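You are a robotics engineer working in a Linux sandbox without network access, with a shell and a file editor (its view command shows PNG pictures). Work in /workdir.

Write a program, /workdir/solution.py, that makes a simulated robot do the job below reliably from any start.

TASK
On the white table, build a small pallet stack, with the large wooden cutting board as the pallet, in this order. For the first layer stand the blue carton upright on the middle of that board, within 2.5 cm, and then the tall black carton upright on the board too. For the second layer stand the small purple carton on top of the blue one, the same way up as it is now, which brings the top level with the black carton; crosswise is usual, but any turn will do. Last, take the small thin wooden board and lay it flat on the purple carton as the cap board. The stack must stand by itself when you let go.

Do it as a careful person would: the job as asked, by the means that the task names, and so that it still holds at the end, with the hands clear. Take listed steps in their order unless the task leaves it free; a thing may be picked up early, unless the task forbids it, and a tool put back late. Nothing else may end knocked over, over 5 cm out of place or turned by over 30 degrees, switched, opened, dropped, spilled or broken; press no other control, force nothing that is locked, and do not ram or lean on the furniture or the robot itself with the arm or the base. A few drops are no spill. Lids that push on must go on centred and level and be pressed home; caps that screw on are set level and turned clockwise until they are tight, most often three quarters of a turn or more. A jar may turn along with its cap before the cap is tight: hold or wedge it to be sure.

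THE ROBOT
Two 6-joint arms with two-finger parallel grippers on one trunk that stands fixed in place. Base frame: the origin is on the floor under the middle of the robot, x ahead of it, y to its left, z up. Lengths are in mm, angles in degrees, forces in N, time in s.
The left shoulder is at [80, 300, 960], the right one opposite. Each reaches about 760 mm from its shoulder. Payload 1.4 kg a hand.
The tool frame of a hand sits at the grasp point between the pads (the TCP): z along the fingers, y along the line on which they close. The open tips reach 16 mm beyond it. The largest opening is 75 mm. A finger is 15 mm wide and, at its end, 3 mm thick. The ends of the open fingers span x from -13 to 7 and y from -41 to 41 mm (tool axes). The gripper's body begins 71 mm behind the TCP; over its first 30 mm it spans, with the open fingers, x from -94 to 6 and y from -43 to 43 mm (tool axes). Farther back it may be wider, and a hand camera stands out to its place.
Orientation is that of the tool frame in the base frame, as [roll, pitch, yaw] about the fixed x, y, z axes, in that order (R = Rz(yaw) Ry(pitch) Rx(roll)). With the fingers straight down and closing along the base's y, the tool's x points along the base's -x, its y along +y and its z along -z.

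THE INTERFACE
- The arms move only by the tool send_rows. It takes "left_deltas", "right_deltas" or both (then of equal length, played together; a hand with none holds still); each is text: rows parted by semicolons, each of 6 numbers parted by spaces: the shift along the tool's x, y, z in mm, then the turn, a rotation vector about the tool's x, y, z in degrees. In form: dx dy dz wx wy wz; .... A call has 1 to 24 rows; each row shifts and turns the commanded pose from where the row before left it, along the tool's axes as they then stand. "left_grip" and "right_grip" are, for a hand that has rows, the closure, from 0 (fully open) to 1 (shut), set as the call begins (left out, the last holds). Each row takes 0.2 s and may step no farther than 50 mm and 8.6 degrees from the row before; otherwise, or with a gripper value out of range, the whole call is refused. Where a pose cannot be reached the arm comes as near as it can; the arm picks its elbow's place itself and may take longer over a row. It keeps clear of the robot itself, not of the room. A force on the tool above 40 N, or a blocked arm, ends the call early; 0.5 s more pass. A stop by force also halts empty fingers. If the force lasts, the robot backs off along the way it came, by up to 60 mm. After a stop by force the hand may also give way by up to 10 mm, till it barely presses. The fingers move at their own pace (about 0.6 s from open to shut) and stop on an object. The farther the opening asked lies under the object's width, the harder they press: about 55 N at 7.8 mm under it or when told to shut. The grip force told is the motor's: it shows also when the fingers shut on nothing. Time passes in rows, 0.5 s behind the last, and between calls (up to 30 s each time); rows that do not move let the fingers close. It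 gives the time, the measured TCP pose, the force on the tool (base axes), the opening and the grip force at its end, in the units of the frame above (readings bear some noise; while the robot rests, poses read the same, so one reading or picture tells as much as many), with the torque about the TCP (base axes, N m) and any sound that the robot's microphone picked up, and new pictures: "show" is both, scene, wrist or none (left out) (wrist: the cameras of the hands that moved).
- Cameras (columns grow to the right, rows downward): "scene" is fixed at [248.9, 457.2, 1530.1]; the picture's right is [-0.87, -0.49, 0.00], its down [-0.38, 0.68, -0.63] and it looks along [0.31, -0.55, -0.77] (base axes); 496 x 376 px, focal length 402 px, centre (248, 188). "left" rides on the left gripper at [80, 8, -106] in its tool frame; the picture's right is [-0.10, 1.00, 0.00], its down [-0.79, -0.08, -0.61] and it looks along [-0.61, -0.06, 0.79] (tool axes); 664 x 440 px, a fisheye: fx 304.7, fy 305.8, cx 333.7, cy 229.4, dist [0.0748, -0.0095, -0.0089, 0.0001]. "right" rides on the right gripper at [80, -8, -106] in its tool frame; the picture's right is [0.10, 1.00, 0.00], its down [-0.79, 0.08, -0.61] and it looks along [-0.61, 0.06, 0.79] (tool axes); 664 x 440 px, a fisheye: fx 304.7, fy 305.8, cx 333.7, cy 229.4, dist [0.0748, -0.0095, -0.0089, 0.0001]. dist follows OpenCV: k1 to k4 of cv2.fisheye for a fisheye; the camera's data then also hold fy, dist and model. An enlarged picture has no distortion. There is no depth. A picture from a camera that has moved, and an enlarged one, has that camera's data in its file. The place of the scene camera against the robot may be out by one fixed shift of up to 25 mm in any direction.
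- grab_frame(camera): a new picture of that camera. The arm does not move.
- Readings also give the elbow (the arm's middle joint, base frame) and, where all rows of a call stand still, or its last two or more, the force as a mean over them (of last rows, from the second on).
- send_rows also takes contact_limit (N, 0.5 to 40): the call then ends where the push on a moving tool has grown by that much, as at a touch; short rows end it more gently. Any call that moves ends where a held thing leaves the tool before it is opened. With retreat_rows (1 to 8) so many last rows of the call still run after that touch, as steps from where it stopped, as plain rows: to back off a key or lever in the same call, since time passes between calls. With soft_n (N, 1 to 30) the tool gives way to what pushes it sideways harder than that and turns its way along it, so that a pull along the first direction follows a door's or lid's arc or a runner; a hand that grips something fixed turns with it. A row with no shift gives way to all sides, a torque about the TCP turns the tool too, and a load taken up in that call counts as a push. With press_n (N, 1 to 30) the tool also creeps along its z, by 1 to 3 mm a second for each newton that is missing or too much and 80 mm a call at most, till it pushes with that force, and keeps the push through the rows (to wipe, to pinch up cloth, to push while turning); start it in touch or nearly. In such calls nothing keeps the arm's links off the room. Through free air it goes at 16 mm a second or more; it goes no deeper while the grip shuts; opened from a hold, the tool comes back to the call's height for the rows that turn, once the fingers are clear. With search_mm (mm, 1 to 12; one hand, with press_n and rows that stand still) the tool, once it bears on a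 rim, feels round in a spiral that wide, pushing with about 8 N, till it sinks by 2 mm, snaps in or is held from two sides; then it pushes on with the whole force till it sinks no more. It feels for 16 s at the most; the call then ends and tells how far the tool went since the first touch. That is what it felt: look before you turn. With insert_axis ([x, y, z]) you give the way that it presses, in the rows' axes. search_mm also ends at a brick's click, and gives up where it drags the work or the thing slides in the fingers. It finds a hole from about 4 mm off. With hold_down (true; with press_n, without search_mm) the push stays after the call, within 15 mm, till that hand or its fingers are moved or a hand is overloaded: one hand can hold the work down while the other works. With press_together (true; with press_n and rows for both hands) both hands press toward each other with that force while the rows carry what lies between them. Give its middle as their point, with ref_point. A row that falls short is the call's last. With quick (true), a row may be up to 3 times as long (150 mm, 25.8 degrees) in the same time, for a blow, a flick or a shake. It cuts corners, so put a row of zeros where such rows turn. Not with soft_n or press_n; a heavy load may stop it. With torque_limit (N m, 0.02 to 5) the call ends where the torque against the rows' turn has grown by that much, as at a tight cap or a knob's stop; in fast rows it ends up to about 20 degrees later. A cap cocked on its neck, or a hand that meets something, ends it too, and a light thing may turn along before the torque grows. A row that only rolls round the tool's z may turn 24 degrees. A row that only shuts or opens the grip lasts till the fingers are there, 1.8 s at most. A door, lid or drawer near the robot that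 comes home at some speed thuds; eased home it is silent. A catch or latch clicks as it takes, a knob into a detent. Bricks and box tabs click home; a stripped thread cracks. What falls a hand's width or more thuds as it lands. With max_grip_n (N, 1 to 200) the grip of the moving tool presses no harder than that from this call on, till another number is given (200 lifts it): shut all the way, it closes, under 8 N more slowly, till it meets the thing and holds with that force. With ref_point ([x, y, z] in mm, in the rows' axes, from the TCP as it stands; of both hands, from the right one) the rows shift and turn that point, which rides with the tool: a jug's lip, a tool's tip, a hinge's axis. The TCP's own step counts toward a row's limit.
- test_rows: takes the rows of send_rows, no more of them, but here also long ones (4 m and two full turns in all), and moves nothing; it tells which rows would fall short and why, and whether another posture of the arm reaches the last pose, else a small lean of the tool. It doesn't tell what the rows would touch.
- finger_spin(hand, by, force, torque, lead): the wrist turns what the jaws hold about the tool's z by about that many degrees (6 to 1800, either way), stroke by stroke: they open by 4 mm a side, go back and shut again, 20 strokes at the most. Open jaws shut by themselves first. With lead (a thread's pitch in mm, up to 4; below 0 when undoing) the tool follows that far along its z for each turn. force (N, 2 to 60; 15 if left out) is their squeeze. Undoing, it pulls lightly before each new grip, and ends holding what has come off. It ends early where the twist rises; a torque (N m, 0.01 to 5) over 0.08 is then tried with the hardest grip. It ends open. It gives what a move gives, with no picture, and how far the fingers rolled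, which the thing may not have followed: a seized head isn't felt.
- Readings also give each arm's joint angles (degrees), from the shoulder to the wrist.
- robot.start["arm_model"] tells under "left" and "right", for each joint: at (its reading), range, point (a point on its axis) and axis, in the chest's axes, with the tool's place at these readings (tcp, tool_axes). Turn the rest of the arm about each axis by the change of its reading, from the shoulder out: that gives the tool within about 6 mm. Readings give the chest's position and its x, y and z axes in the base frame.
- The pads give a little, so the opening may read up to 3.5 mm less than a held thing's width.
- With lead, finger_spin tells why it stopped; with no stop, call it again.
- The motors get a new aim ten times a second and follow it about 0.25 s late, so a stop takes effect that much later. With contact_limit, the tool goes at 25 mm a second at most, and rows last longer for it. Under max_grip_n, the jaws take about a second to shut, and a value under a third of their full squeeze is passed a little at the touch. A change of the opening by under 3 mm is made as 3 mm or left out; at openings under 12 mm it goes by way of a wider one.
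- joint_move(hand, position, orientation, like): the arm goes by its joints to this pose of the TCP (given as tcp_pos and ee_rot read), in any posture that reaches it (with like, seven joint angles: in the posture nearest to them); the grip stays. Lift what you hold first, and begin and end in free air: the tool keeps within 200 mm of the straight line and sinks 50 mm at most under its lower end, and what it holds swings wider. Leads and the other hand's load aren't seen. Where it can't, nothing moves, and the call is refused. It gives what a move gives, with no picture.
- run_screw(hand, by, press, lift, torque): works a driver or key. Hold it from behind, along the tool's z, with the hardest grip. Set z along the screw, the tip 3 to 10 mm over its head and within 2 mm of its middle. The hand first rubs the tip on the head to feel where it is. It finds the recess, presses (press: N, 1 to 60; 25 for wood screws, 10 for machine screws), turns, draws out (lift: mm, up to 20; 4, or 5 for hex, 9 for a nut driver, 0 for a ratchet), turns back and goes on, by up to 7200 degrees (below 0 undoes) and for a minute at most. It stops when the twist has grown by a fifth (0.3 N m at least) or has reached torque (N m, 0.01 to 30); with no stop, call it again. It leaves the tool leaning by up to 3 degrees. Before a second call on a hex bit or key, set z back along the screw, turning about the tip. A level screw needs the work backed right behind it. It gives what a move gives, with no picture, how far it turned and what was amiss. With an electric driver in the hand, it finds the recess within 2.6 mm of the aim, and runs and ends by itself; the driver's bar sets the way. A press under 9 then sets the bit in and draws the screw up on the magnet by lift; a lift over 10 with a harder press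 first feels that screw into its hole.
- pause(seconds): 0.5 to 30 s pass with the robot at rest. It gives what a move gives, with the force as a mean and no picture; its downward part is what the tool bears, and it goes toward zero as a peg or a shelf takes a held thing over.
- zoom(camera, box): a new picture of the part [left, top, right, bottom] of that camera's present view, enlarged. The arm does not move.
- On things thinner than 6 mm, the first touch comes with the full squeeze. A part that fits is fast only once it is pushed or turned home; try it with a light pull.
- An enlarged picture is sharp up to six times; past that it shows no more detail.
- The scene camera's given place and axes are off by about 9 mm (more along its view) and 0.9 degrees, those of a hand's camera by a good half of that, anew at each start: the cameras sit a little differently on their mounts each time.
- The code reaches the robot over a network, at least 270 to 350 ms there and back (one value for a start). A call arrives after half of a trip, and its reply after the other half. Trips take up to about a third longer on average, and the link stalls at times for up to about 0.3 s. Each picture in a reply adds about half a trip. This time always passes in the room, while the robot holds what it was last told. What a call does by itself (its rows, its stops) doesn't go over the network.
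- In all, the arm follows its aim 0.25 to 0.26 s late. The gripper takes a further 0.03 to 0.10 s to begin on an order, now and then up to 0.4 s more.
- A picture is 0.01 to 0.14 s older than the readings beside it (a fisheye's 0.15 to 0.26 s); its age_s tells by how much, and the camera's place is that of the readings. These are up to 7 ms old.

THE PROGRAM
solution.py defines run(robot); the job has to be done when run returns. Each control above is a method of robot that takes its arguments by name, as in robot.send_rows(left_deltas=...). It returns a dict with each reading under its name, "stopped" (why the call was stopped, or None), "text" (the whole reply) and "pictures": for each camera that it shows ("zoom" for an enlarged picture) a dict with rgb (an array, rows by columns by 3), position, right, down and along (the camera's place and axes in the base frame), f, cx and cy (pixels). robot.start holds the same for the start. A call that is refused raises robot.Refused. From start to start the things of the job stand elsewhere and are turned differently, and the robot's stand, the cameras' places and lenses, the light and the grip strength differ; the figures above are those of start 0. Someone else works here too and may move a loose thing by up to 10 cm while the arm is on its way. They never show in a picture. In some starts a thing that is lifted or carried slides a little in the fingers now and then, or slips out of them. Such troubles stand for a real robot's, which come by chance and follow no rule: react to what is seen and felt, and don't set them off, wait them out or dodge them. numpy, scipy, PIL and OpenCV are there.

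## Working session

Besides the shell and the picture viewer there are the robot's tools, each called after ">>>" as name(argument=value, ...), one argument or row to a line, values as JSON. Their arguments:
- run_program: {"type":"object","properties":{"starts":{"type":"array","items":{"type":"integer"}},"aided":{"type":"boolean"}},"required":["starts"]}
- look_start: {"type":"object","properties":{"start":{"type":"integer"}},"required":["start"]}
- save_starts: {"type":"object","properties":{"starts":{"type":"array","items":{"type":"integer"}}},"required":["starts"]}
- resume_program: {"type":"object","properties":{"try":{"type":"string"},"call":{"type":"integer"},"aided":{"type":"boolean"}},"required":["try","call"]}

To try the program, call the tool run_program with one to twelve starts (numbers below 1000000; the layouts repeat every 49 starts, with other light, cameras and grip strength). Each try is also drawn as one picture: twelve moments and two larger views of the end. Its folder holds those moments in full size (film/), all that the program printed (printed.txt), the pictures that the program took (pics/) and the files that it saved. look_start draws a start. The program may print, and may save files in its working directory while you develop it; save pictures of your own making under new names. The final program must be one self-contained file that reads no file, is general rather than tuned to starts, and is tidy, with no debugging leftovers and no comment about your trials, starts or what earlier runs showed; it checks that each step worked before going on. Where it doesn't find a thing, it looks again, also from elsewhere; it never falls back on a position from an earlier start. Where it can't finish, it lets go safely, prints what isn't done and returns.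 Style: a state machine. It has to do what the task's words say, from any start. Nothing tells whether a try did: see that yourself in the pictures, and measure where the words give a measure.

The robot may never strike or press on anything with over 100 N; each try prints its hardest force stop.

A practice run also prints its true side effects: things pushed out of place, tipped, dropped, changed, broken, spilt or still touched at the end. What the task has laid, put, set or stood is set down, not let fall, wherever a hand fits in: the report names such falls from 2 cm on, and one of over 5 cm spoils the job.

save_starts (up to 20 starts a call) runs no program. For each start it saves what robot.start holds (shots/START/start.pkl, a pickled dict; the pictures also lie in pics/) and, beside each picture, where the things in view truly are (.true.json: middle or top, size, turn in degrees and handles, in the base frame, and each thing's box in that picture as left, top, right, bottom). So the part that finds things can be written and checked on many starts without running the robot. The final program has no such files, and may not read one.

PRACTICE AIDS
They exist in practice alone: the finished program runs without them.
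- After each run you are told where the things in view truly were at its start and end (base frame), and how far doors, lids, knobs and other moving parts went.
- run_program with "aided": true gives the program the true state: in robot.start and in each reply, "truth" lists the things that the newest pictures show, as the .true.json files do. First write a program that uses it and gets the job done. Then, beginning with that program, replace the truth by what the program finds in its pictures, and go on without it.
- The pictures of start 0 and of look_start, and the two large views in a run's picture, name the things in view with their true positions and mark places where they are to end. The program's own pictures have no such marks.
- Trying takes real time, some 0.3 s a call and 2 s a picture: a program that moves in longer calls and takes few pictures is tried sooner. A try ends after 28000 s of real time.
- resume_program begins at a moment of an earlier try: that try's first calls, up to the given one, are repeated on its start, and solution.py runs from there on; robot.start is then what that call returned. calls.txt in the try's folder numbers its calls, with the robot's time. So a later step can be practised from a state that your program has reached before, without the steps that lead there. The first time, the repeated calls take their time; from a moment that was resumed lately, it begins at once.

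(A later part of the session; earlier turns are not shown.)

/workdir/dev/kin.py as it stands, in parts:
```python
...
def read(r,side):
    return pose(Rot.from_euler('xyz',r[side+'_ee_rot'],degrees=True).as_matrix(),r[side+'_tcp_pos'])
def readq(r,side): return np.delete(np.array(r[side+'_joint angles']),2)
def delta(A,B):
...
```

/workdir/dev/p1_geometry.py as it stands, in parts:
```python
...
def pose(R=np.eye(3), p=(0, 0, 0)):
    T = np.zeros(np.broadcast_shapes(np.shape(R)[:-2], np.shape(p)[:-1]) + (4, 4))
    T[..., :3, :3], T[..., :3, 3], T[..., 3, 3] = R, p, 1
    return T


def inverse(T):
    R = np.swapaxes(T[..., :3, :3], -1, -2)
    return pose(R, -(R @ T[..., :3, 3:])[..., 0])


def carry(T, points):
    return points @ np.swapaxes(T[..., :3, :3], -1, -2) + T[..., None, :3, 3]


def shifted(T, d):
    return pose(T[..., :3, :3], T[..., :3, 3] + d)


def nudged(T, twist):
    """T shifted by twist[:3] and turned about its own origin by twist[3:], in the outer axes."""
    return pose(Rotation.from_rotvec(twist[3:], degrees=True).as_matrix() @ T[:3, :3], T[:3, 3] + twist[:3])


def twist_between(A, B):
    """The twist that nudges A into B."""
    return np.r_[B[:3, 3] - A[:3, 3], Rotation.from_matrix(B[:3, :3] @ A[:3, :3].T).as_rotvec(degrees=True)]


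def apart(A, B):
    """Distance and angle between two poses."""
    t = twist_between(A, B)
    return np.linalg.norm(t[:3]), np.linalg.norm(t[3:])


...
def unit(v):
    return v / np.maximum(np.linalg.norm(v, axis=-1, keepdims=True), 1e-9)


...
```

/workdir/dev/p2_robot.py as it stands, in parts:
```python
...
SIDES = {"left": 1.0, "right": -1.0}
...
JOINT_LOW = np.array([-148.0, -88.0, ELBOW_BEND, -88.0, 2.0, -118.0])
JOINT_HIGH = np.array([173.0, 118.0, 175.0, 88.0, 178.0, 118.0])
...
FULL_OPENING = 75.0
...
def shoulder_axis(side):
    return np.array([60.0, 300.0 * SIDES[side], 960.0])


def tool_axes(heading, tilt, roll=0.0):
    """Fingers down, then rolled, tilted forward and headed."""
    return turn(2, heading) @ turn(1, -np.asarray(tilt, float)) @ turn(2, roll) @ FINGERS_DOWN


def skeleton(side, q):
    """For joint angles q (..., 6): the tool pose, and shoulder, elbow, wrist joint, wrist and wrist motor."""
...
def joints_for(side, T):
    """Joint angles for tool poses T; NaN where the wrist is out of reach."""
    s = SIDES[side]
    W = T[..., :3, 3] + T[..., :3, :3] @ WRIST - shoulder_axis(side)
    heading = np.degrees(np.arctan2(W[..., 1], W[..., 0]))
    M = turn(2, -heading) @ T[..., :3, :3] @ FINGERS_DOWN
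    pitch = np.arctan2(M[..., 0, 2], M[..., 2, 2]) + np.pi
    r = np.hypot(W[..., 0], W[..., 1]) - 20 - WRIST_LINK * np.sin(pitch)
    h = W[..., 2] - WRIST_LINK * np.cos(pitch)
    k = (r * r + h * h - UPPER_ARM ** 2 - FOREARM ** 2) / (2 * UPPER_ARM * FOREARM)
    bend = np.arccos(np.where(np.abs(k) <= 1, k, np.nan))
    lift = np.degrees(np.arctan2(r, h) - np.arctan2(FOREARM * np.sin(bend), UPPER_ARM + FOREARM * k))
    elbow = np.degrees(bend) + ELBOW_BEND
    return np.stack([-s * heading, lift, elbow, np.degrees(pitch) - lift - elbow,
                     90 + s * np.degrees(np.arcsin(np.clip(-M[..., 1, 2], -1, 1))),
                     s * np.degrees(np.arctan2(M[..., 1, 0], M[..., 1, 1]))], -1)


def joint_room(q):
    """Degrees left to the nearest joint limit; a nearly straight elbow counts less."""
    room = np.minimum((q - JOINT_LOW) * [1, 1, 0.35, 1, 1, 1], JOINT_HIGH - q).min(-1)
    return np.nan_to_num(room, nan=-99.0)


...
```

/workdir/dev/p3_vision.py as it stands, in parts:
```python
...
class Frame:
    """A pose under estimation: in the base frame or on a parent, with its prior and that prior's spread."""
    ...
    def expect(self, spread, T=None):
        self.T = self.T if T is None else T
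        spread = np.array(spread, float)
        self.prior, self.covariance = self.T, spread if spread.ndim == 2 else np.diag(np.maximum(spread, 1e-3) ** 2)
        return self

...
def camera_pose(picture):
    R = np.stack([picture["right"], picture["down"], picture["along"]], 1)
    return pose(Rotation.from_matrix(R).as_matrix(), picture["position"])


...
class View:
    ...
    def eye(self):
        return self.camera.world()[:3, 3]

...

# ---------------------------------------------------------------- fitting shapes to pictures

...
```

```bash
cd /workdir
cat > dev/p4_arm.py <<'E'
from p3_vision import *  #DEV


# ---------------------------------------------------------------- moving an arm

STILL = "0 0 0 0 0 0"


class Stopped(Exception):
    """The robot ended a move early."""


class Arm:
    """One arm: what it was told, what it reads, and how its true pose differs from the reading."""

    # The errors: joint offsets, a twist of the arm's base, one of its tool, and one there that changes with posture.
    SPREAD = np.repeat([0.6, 2.4, 5.4, 0.5, 0.85, 0.25, 1.9, 0.25], 3)
    DRAG = np.array([0.14, 0.4, 0.33, 0.27, 0.27, 0.2])      # how far friction holds each joint behind its command

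    def __init__(self, side, reply):
        self.side = side
        self.read(reply)
        self.restart()
        self.errors, self.covariance, self.seen_at = np.zeros(24), np.diag(self.SPREAD ** 2), self.q
        self.mount = inverse(self.reading) @ camera_pose(reply["pictures"][side])
        self.tint = None

    def read(self, reply):
        R = Rotation.from_euler("xyz", reply[self.side + "_ee_rot"], degrees=True).as_matrix()
        self.reading = pose(R, reply[self.side + "_tcp_pos"])
        self.q = joints_for(self.side, self.reading)
        if np.isnan(self.q).any():
            self.q = np.delete(np.array(reply[self.side + "_joint angles"], float), 2)
        self.opening = float(reply[self.side + "_opening"])

    def restart(self):
        """Count rows from the present pose."""
        self.command, self.told, self.way = self.reading, self.q, np.zeros(6)

    def corrections(self, errors):
        pivot = pose(p=shoulder_axis(self.side))
        return nudged(pivot, errors[6:12]) @ inverse(pivot), nudged(np.eye(4), errors[12:18] + errors[18:])

    def place(self, q, errors=None):
        """The true tool pose and points of the arm at the joint readings q."""
        errors = self.errors if errors is None else errors
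        base, tool = self.corrections(errors)
        T, points = skeleton(self.side, q + errors[:6])
        return base @ T @ tool, carry(base, points)

    def hand(self):
        return self.place(self.q)[0]

    def joints(self, T):
        """The joint readings that truly put the tool at T."""
        base, tool = self.corrections(self.errors)
        return joints_for(self.side, inverse(base) @ T @ inverse(tool)) - self.errors[:6]

    def sensitivity(self, q):
        T = self.place(q)[0]
        return np.stack([twist_between(T, self.place(q, self.errors + 0.01 * e)[0]) for e in np.eye(24)], 1) / 0.01

    def fade(self, q):
        """Forget the posture's share of the error, the more the farther the arm has gone since it was last seen."""
        keep = np.r_[np.ones(18), np.full(6, np.exp(-0.005 - np.linalg.norm(q - self.seen_at) / 40))]
        self.errors = self.errors * keep
        self.covariance = self.covariance * np.outer(keep, keep) + np.diag((1 - keep ** 2) * self.SPREAD ** 2)
        self.seen_at = q

    def expected_frame(self):
        """The hand's frame, as far as it is known before a picture is fitted."""
        self.fade(self.q)
        H = self.sensitivity(self.q)
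        return Frame(self.hand()).expect(H @ self.covariance @ H.T)

    def learn(self, q, frame, information):
        """Take in what a fit found for the hand's frame at the joint readings q."""
        self.fade(q)
        stiffness = np.linalg.inv(frame.covariance)
        seen = information - stiffness
        start, gain = self.errors, np.linalg.inv(self.covariance)
        for _ in range(2):
            H = self.sensitivity(q)
            miss = twist_between(self.place(q)[0], frame.T) + H @ (self.errors - start)
            self.covariance = np.linalg.inv(gain + H.T @ seen @ H)
            self.errors = start + self.covariance @ H.T @ (seen @ miss + stiffness @ twist_between(frame.prior, frame.T))

    def rows(self, path, surplus):
        """The rows along a joint path. Each joint is led by its drag, and by the surplus."""
        last, lines = self.q, []
        for q in path:
            moving = np.abs(q - last) > 0.05
            self.way, last = np.where(moving, np.sign(q - last), self.way), np.where(moving, q, last)
            self.told = np.clip(q + self.DRAG * self.way + surplus, JOINT_LOW + 0.5, JOINT_HIGH - 0.5)
            T = skeleton(self.side, self.told)[0]
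            lines.append(" ".join("%.3f" % v for v in twist_between(np.eye(4), inverse(self.command) @ T)))
            self.command = T
        return ";".join(lines)

    def surplus(self):
        """How far the joints now trail beyond their drag, as under a load."""
        return np.clip(self.told - self.q - self.DRAG * self.way, -2.5, 2.5)


def paced(side, path, speed):
    """A dense joint path as calls of rows that begin and end gently; speed is the most mm in a row."""
    T = skeleton(side, path)[0]
    turns = Rotation.from_matrix(np.swapaxes(T[:-1, :3, :3], 1, 2) @ T[1:, :3, :3]).magnitude()
    steps = np.max([np.linalg.norm(np.diff(T[:, :3, 3], axis=0), axis=1), 5.5 * np.degrees(turns),
                    4.5 * np.abs(np.diff(path, axis=0)).max(1)], 0)
    along = np.r_[0, np.cumsum(steps + 1e-6)]
    count = int(along[-1] / speed * np.pi / 2) + 2
    calls = -(-count // 22)
    ease = 0.5 - 0.5 * np.cos(np.linspace(0, np.pi, -(-count // calls) + 1)[1:])
    return [np.stack([np.interp((k + ease) * along[-1] / calls, along, joint) for joint in path.T], 1) for k in range(calls)]


class Body:
    """The robot, with both its arms."""

    def __init__(self, robot):
        self.robot = robot
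        self.arms = {side: Arm(side, robot.start) for side in SIDES}

    def send(self, **arguments):
        reply = self.robot.send_rows(**arguments)
        for arm in self.arms.values():
            arm.read(reply)
            if reply["stopped"] and arguments.get(arm.side + "_deltas", STILL) != STILL:
                arm.restart()
        if reply["stopped"]:
            raise Stopped(reply["stopped"])
        return reply

    def follow(self, arm, path, speed):
        """Move along a dense joint path."""
        for call in paced(arm.side, path, speed):
            self.send(**{arm.side + "_deltas": arm.rows(call, arm.surplus())})

    def line(self, arm, T, speed):
        """Move the tool straight to T."""
        start = arm.hand()
        way = twist_between(start, T)
        path = arm.joints(np.array([nudged(start, t * way) for t in np.linspace(0, 1, 15)]))
        if joint_room(path[1:]).min() < -1:
            raise Stopped("out of reach")
        self.follow(arm, np.r_[[arm.q], path[1:]], speed)

    def settle(self, arm, T, tolerance=1.0, tries=5):
        """Correct what the soft joints have left over. Gives how far the tool still is from T."""
        for _ in range(tries):
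            distance, angle = apart(arm.hand(), T)
            if distance < tolerance and angle < 0.4 * tolerance:
                break
            self.line(arm, T, 10)
        return apart(arm.hand(), T)[0]

    def grip(self, arm, opening, force=200):
        self.send(**{arm.side + "_deltas": ";".join([STILL] * 4), arm.side + "_grip": 1 - opening / FULL_OPENING, "max_grip_n": force})
E
cat > solution.py <<'E'
import sys,pickle;sys.path.insert(0,'/workdir/dev')
from p4_arm import *
np.set_printoptions(precision=2,suppress=True,linewidth=160)
def run(robot):
    b=Body(robot);rng=np.random.default_rng(1)
    for a in b.arms.values():
        T=a.hand();b.line(a,pose(tool_axes(0,15),T[:3,3]+[0,0,120]),20)
    a=b.arms['left']
    def go(T):
        b.follow(a,np.linspace(a.q,a.joints(T),30),38)
    for T in [pose(tool_axes(0,10),[450,200,1040]),pose(tool_axes(-20,60),[680,100,1060]),pose(tool_axes(-80,20),[500,100,1040])]:
        go(T);print('arrive',twist_between(T,a.hand()))
        for k in range(7):
            if k:
                d=unit(rng.normal(size=3))*[0,2,3,5,8,30,30][k];T=shifted(T,d)
            out=[]
            for i in range(4):
                b.line(a,T,12);e=twist_between(T,a.hand());out.append('%.1f/%.2f'%(np.linalg.norm(e[:3]),np.linalg.norm(e[3:])))
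            print(k,out,a.surplus())
    # self collision probe
    go(pose(tool_axes(0,30),[500,300,1100]))
    q0=a.q.copy();log=[]
    for side in ['left']:
      for j5 in (-80,0,80):
        for j6 in (8,25,45,135,155,172):
          for j7 in (-110,-80,-40,0,40,80,110):
            q=np.array([0,10,80,j5,j6,j7.__float__()]);q1=np.array([0,10,80,j5,90,j7*1.0])
            path=np.r_[np.linspace(q0,q1,8)[1:],np.linspace(q1,q,12)[1:]]
            T=np.r_[[a.command],skeleton(side,path)[0]]
            rows=';'.join(' '.join('%.3f'%v for v in twist_between(np.eye(4),inverse(A)@B)) for A,B in zip(T,T[1:]))
            r=robot.test_rows(left_deltas=rows);log.append((q,r['text']))
    pickle.dump(log,open('log.pkl','wb'))
E
```

```text
(no output)
```

>>> run_program(
  starts=[0],
  aided=true,
)

```text
start 0: the program crashed; ended at 9 s after 3 calls; force stops 0; side effects: none; picture: runs/006_start0/film.png
truly, at the start (base frame, mm): descaler box middle [691.0, 152.0, 825.0], turned 0.0 degrees; fruit board top [617.0, -111.0, 774.0], turned -15.0 degrees; clip box middle [566.0, 94.0, 862.0], turned 142.0 degrees; cream charger box middle [525.0, -297.0, 795.0], turned -170.0 degrees; sandwich board middle [670.0, -320.0, 885.0], turned 0.0 degrees; caddy tin middle [670.0, -320.0, 820.0], turned 0.0 degrees; wooden board middle [617.0, -111.0, 767.0], turned -15.0 degrees
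truly, at the end (base frame, mm): descaler box middle [691.0, 152.0, 825.0], turned 0.0 degrees; fruit board top [617.0, -111.0, 774.0], turned -15.0 degrees; clip box middle [566.0, 94.0, 862.0], turned 142.0 degrees; cream charger box middle [525.0, -297.0, 795.0], turned -170.0 degrees; sandwich board middle [670.0, -320.0, 885.0], turned 0.0 degrees; caddy tin middle [670.0, -320.0, 820.0], turned 0.0 degrees; wooden board middle [617.0, -111.0, 767.0], turned -15.0 degrees
arrive [25.4  -5.1   4.1  -1.44 -6.3   0.06]
Traceback (most recent call last):
  File "solution.py", line 18, in run
    b.line(a,T,12);e=twist_between(T,a.hand());out.append('%.1f/%.2f'%(np.linalg.norm(e[:3]),np.linalg.norm(e[3:])))
    ~~~~~~^^^^^^^^
  File "/workdir/dev/p4_arm.py", line 146, in line
    raise Stopped("out of reach")
p4_arm.Stopped: out of reach
```

```bash
cd /workdir; sed -i 's/pose(tool_axes(0,10),\[450,200,1040\])/pose(tool_axes(0,15),[400,250,1030])/; s/pose(tool_axes(-80,20),\[500,100,1040\])/pose(tool_axes(-80,20),[380,150,1040])/; s/pose(tool_axes(-20,60),\[680,100,1060\])/pose(tool_axes(-20,65),[650,100,1060])/; s/go(pose(tool_axes(0,30),\[500,300,1100\]))/go(pose(tool_axes(0,40),[480,300,1100]))/' solution.py; cd dev; python -c "
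from p4_arm import *
for T in [pose(tool_axes(0,15),[400,250,1030]),pose(tool_axes(-20,65),[650,100,1060]),pose(tool_axes(-80,20),[380,150,1040]),pose(tool_axes(0,40),[480,300,1100])]: print(joints_for('left',T).round())"
```

```text
[ 8. 13. 78. 74. 92.  8.]
[18. 35. 62. 17. 89. -1.]
[ 23.  15.  73.  81.  73. -55.]
[-0. 10. 73. 58. 90.  0.]
```

>>> run_program(
  starts=[0],
  aided=true,
)

```text
start 0: the program ran to its end; ended at 190 s after 216 calls; force stops 0; side effects: none; picture: runs/007_start0/film.png
truly, at the start (base frame, mm): descaler box middle [691.0, 152.0, 825.0], turned 0.0 degrees; fruit board top [617.0, -111.0, 774.0], turned -15.0 degrees; clip box middle [566.0, 94.0, 862.0], turned 142.0 degrees; cream charger box middle [525.0, -297.0, 795.0], turned -170.0 degrees; sandwich board middle [670.0, -320.0, 885.0], turned 0.0 degrees; caddy tin middle [670.0, -320.0, 820.0], turned 0.0 degrees; wooden board middle [617.0, -111.0, 767.0], turned -15.0 degrees
truly, at the end (base frame, mm): descaler box middle [691.0, 152.0, 825.0], turned 0.0 degrees; fruit board top [617.0, -111.0, 774.0], turned -15.0 degrees; clip box middle [566.0, 94.0, 862.0], turned 142.0 degrees; cream charger box middle [525.0, -297.0, 795.0], turned -170.0 degrees; sandwich board middle [670.0, -320.0, 885.0], turned 0.0 degrees; caddy tin middle [670.0, -320.0, 820.0], turned 0.0 degrees; wooden board middle [617.0, -111.0, 767.0], turned -15.0 degrees
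arrive [-0.5   1.1   2.1  -0.19 -0.2  -0.15]
0 ['1.4/0.54', '2.1/0.54', '1.1/0.20', '0.5/0.27'] [-0.16 -0.14 -0.14  0.04 -0.21 -0.24]
1 ['0.9/0.25', '1.4/0.32', '1.0/0.14', '1.6/0.51'] [-0.03  0.08 -0.07 -0.44 -0.1   0.07]
2 ['3.1/0.10', '0.8/0.10', '0.5/0.19', '1.7/0.33'] [-0.13 -0.03 -0.07 -0.12 -0.03  0.08]
3 ['1.9/0.41', '0.7/0.44', '2.2/0.14', '0.4/0.23'] [-0.02  0.19 -0.24  0.13 -0.08  0.  ]
4 ['0.5/0.20', '1.1/0.42', '0.6/0.20', '0.3/0.27'] [ 0.    0.08 -0.23  0.04  0.04  0.02]
5 ['0.6/0.16', '1.4/0.27', '1.5/0.59', '1.6/0.28'] [-0.21 -0.11 -0.05 -0.18 -0.11 -0.29]
6 ['1.0/0.25', '1.7/0.22', '1.3/0.35', '2.1/0.51'] [ 0.11  0.05 -0.17  0.11  0.08 -0.17]
arrive [-1.4  -0.5   3.3   0.09 -0.35 -0.05]
0 ['0.9/0.10', '1.9/0.31', '3.0/0.40', '4.3/0.41'] [ 0.03 -0.2  -0.18  0.37  0.17 -0.03]
1 ['4.0/0.60', '1.9/0.54', '1.2/0.33', '1.8/0.37'] [-0.12 -0.5   0.04 -0.04 -0.45 -0.13]
2 ['3.5/0.67', '2.8/0.43', '1.1/0.22', '6.1/0.42'] [-0.18  0.06  0.27 -0.54 -0.24 -0.04]
3 ['6.3/0.36', '3.1/0.41', '3.1/0.43', '2.6/0.41'] [ 0.07 -0.68  0.29 -0.22 -0.33  0.16]
4 ['2.6/0.42', '3.8/0.51', '3.8/0.53', '3.5/0.32'] [-0.08  0.12 -0.13 -0.19 -0.08  0.17]
5 ['3.4/0.51', '1.3/0.30', '0.9/0.28', '1.0/0.50'] [ 0.04  0.34 -0.12 -0.03  0.19 -0.03]
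6 ['0.2/0.37', '2.1/0.79', '1.2/0.45', '6.6/0.51'] [ 0.13  0.1  -0.8   0.5  -0.05  0.06]
arrive [ 0.8  -1.3   2.3  -0.08 -0.11  0.33]
0 ['0.9/0.30', '0.8/0.35', '1.7/0.32', '0.7/0.46'] [-0.13 -0.11  0.17 -0.13 -0.26 -0.03]
1 ['1.2/0.40', '0.9/0.23', '1.6/0.48', '1.3/0.19'] [-0.09  0.06 -0.31  0.23 -0.05 -0.1 ]
2 ['1.8/0.39', '2.6/0.67', '2.0/0.36', '1.3/0.23'] [-0.12  0.22 -0.3   0.34  0.01 -0.12]
3 ['1.5/0.35', '1.2/0.14', '1.4/0.15', '1.5/0.40'] [-0.09 -0.09 -0.28  0.11 -0.13  0.05]
4 ['1.1/0.30', '0.5/0.28', '0.7/0.41', '0.8/0.00'] [-0.11 -0.05 -0.33  0.19 -0.17 -0.18]
5 ['1.7/0.14', '1.5/0.35', '3.0/0.20', '1.6/0.44'] [-0.17 -0.05 -0.39  0.01 -0.27  0.03]
6 ['1.5/0.41', '1.6/0.25', '0.8/0.27', '1.3/0.46'] [-0.19  0.03 -0.36 -0.08 -0.05  0.  ]
```

```bash
cd /workdir; python - <<'E'
import pickle,collections
log=pickle.load(open('runs/007_start0/log.pkl','rb'))
c=collections.Counter(t[:60] for q,t in log);print(c.most_common(3))
ok=c.most_common(1)[0][0]
n=0
for q,t in log:
    if t[:60]!=ok:
        n+=1
        print(q[3:].astype(int),t[:230] if n<3 else t[:90].replace('\n',' '))
E
cat > solution.py <<'E'
import sys,pickle;sys.path.insert(0,'/workdir/dev')
from p4_arm import *
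np.set_printoptions(precision=2,suppress=True,linewidth=160)
def run(robot):
    b=Body(robot);rng=np.random.default_rng(1)
    for a in b.arms.values():
        T=a.hand();b.line(a,pose(tool_axes(0,15),T[:3,3]+[0,0,120]),20)
    a=b.arms['left']
    def go(T):
        b.follow(a,np.linspace(a.q,a.joints(T),30),38)
    log=[]
    for T in [pose(tool_axes(0,15),[400,250,1030]),pose(tool_axes(-20,65),[650,100,1060])]:
        go(T);a.DRAG=np.zeros(6);q0=a.told.copy()
        seq=list(np.arange(0,1.6,.15))+[1.5,1.5]+list(np.arange(1.35,-.5,-.15))+[-.45,-.45]+[.5,.5,-.5,-.5,1,1,0,0]
        L=[]
        for d in seq:
            b.send(left_deltas=a.rows([q0+d]*2,0));L.append((d,a.q-q0))
        log.append(L);del a.DRAG
    pickle.dump(log,open('log.pkl','wb'))
E
```

```text
[('every row is in reach', 126)]
```

>>> run_program(
  starts=[0],
  aided=true,
)

```text
start 0: the program ran to its end; ended at 105 s after 76 calls; force stops 0; side effects: none; picture: runs/008_start0/film.png
truly, at the start (base frame, mm): descaler box middle [691.0, 152.0, 825.0], turned 0.0 degrees; fruit board top [617.0, -111.0, 774.0], turned -15.0 degrees; clip box middle [566.0, 94.0, 862.0], turned 142.0 degrees; cream charger box middle [525.0, -297.0, 795.0], turned -170.0 degrees; sandwich board middle [670.0, -320.0, 885.0], turned 0.0 degrees; caddy tin middle [670.0, -320.0, 820.0], turned 0.0 degrees; wooden board middle [617.0, -111.0, 767.0], turned -15.0 degrees
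truly, at the end (base frame, mm): descaler box middle [691.0, 152.0, 825.0], turned 0.0 degrees; fruit board top [617.0, -111.0, 774.0], turned -15.0 degrees; clip box middle [566.0, 94.0, 862.0], turned 142.0 degrees; cream charger box middle [525.0, -297.0, 795.0], turned -170.0 degrees; sandwich board middle [670.0, -320.0, 885.0], turned 0.0 degrees; caddy tin middle [670.0, -320.0, 820.0], turned 0.0 degrees; wooden board middle [617.0, -111.0, 767.0], turned -15.0 degrees
```

```bash
cd /workdir; python - <<'E'
import pickle,numpy as np,glob
np.set_printoptions(precision=2,suppress=True,linewidth=160,floatmode='fixed')
log=pickle.load(open(sorted(glob.glob('runs/*/log.pkl'))[-1],'rb'))
for (d,a),(_,b) in zip(*log): print('%5.2f'%d,a,b)
E
```

```text
 0.00 [-0.35 -0.85  1.14 -0.67 -0.58 -0.41] [-0.15 -0.88  0.77  0.59  0.33  0.47]
 0.15 [-0.14 -0.14  0.35  0.07 -0.19 -0.09] [ 0.04 -0.68  0.62  0.13  0.25  0.31]
 0.30 [-0.03 -0.00  0.19  0.33  0.01  0.02] [ 0.19 -0.65  0.64  0.08  0.48  0.42]
 0.45 [ 0.18  0.21  0.40  0.45  0.31 -0.04] [ 0.31 -0.10  0.14  0.82  0.50  0.44]
 0.60 [0.47 0.09 0.67 0.32 0.38 0.23] [ 0.44 -0.05  0.80  0.51  0.54  0.40]
 0.75 [0.56 0.12 0.67 0.43 0.63 0.53] [ 0.65 -0.04  0.78  0.62  0.74  0.45]
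 0.90 [0.68 0.48 0.90 0.67 0.71 0.58] [0.68 0.17 0.77 0.92 0.66 0.54]
 1.05 [0.87 0.56 1.06 0.97 0.89 0.88] [0.78 0.06 1.12 0.78 0.84 0.58]
 1.20 [0.95 0.55 1.19 0.85 0.89 0.86] [1.01 0.39 0.96 1.11 1.30 0.90]
 1.35 [1.10 0.77 1.25 1.02 1.13 0.92] [1.13 0.56 1.24 1.06 1.30 1.00]
 1.50 [1.23 1.17 1.54 1.35 1.13 1.28] [1.29 0.58 1.64 0.94 1.45 1.03]
 1.50 [1.23 1.17 1.54 1.35 1.13 1.28] [1.29 0.63 1.53 1.10 1.45 1.03]
 1.50 [1.23 1.17 1.57 1.33 1.13 1.28] [1.30 0.64 1.54 1.08 1.46 1.03]
 1.35 [1.11 1.19 1.51 1.36 1.13 1.26] [1.22 0.89 1.31 1.36 1.36 1.14]
 1.20 [1.18 1.14 1.56 1.28 1.24 1.23] [1.24 0.84 1.40 1.32 1.38 1.10]
 1.05 [1.03 1.10 1.59 1.17 1.15 1.18] [1.07 0.83 1.36 1.37 1.29 1.16]
 0.90 [1.01 0.96 1.30 0.69 1.17 1.03] [1.03 0.83 1.33 1.20 1.36 1.14]
 0.75 [0.93 0.99 1.19 0.75 1.06 0.95] [0.89 0.83 1.12 1.21 1.08 0.93]
 0.60 [0.74 1.00 0.94 0.83 0.78 0.96] [0.86 0.82 0.85 0.79 1.04 0.93]
 0.45 [0.66 0.87 1.09 0.50 0.73 0.96] [0.67 0.89 0.50 0.97 0.87 0.48]
 0.30 [0.72 0.86 0.59 0.60 0.72 0.61] [0.49 0.85 0.52 0.69 0.60 0.40]
 0.15 [0.51 0.89 0.43 0.42 0.67 0.59] [0.38 0.83 0.40 0.73 0.67 0.44]
 0.00 [0.19 0.51 0.38 0.07 0.27 0.54] [ 0.17  0.71  0.39 -0.03  0.21  0.25]
-0.15 [ 0.11  0.27  0.38 -0.10  0.24  0.16] [0.08 0.70 0.25 0.02 0.22 0.26]
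-0.30 [-0.04  0.27  0.15 -0.18  0.17  0.10] [0.00 0.43 0.16 0.08 0.18 0.06]
-0.45 [-0.29  0.07 -0.04 -0.34 -0.16  0.03] [-0.26  0.31 -0.22 -0.41 -0.44 -0.22]
-0.45 [-0.28 -0.03  0.06 -0.45 -0.14  0.03] [-0.27  0.31 -0.29 -0.34 -0.45 -0.22]
-0.45 [-0.30 -0.00  0.01 -0.42 -0.15  0.02] [-0.29  0.30 -0.33 -0.30 -0.46 -0.22]
 0.50 [0.20 0.01 0.18 0.30 0.48 0.24] [ 0.26  0.23  0.52 -0.09  0.43  0.52]
 0.50 [0.20 0.01 0.21 0.28 0.48 0.24] [ 0.28  0.22  0.55 -0.10  0.45  0.52]
-0.50 [-0.35  0.08 -0.31 -0.11 -0.35 -0.32] [-0.13  0.23 -0.05  0.09 -0.19 -0.28]
-0.50 [-0.35  0.00 -0.31 -0.23 -0.33 -0.32] [-0.13  0.16  0.08 -0.07 -0.19 -0.27]
 1.00 [0.76 0.23 0.68 0.64 0.75 0.83] [0.77 0.28 1.10 0.68 0.92 0.62]
 1.00 [0.78 0.36 0.67 0.73 0.80 0.76] [0.75 0.27 1.10 0.69 0.80 0.61]
 0.00 [0.29 0.42 0.31 0.34 0.26 0.55] [ 0.28  0.22  0.26  0.59  0.28 -0.01]
 0.00 [0.30 0.35 0.38 0.24 0.28 0.55] [ 0.27  0.24  0.17  0.65  0.26 -0.02]
```

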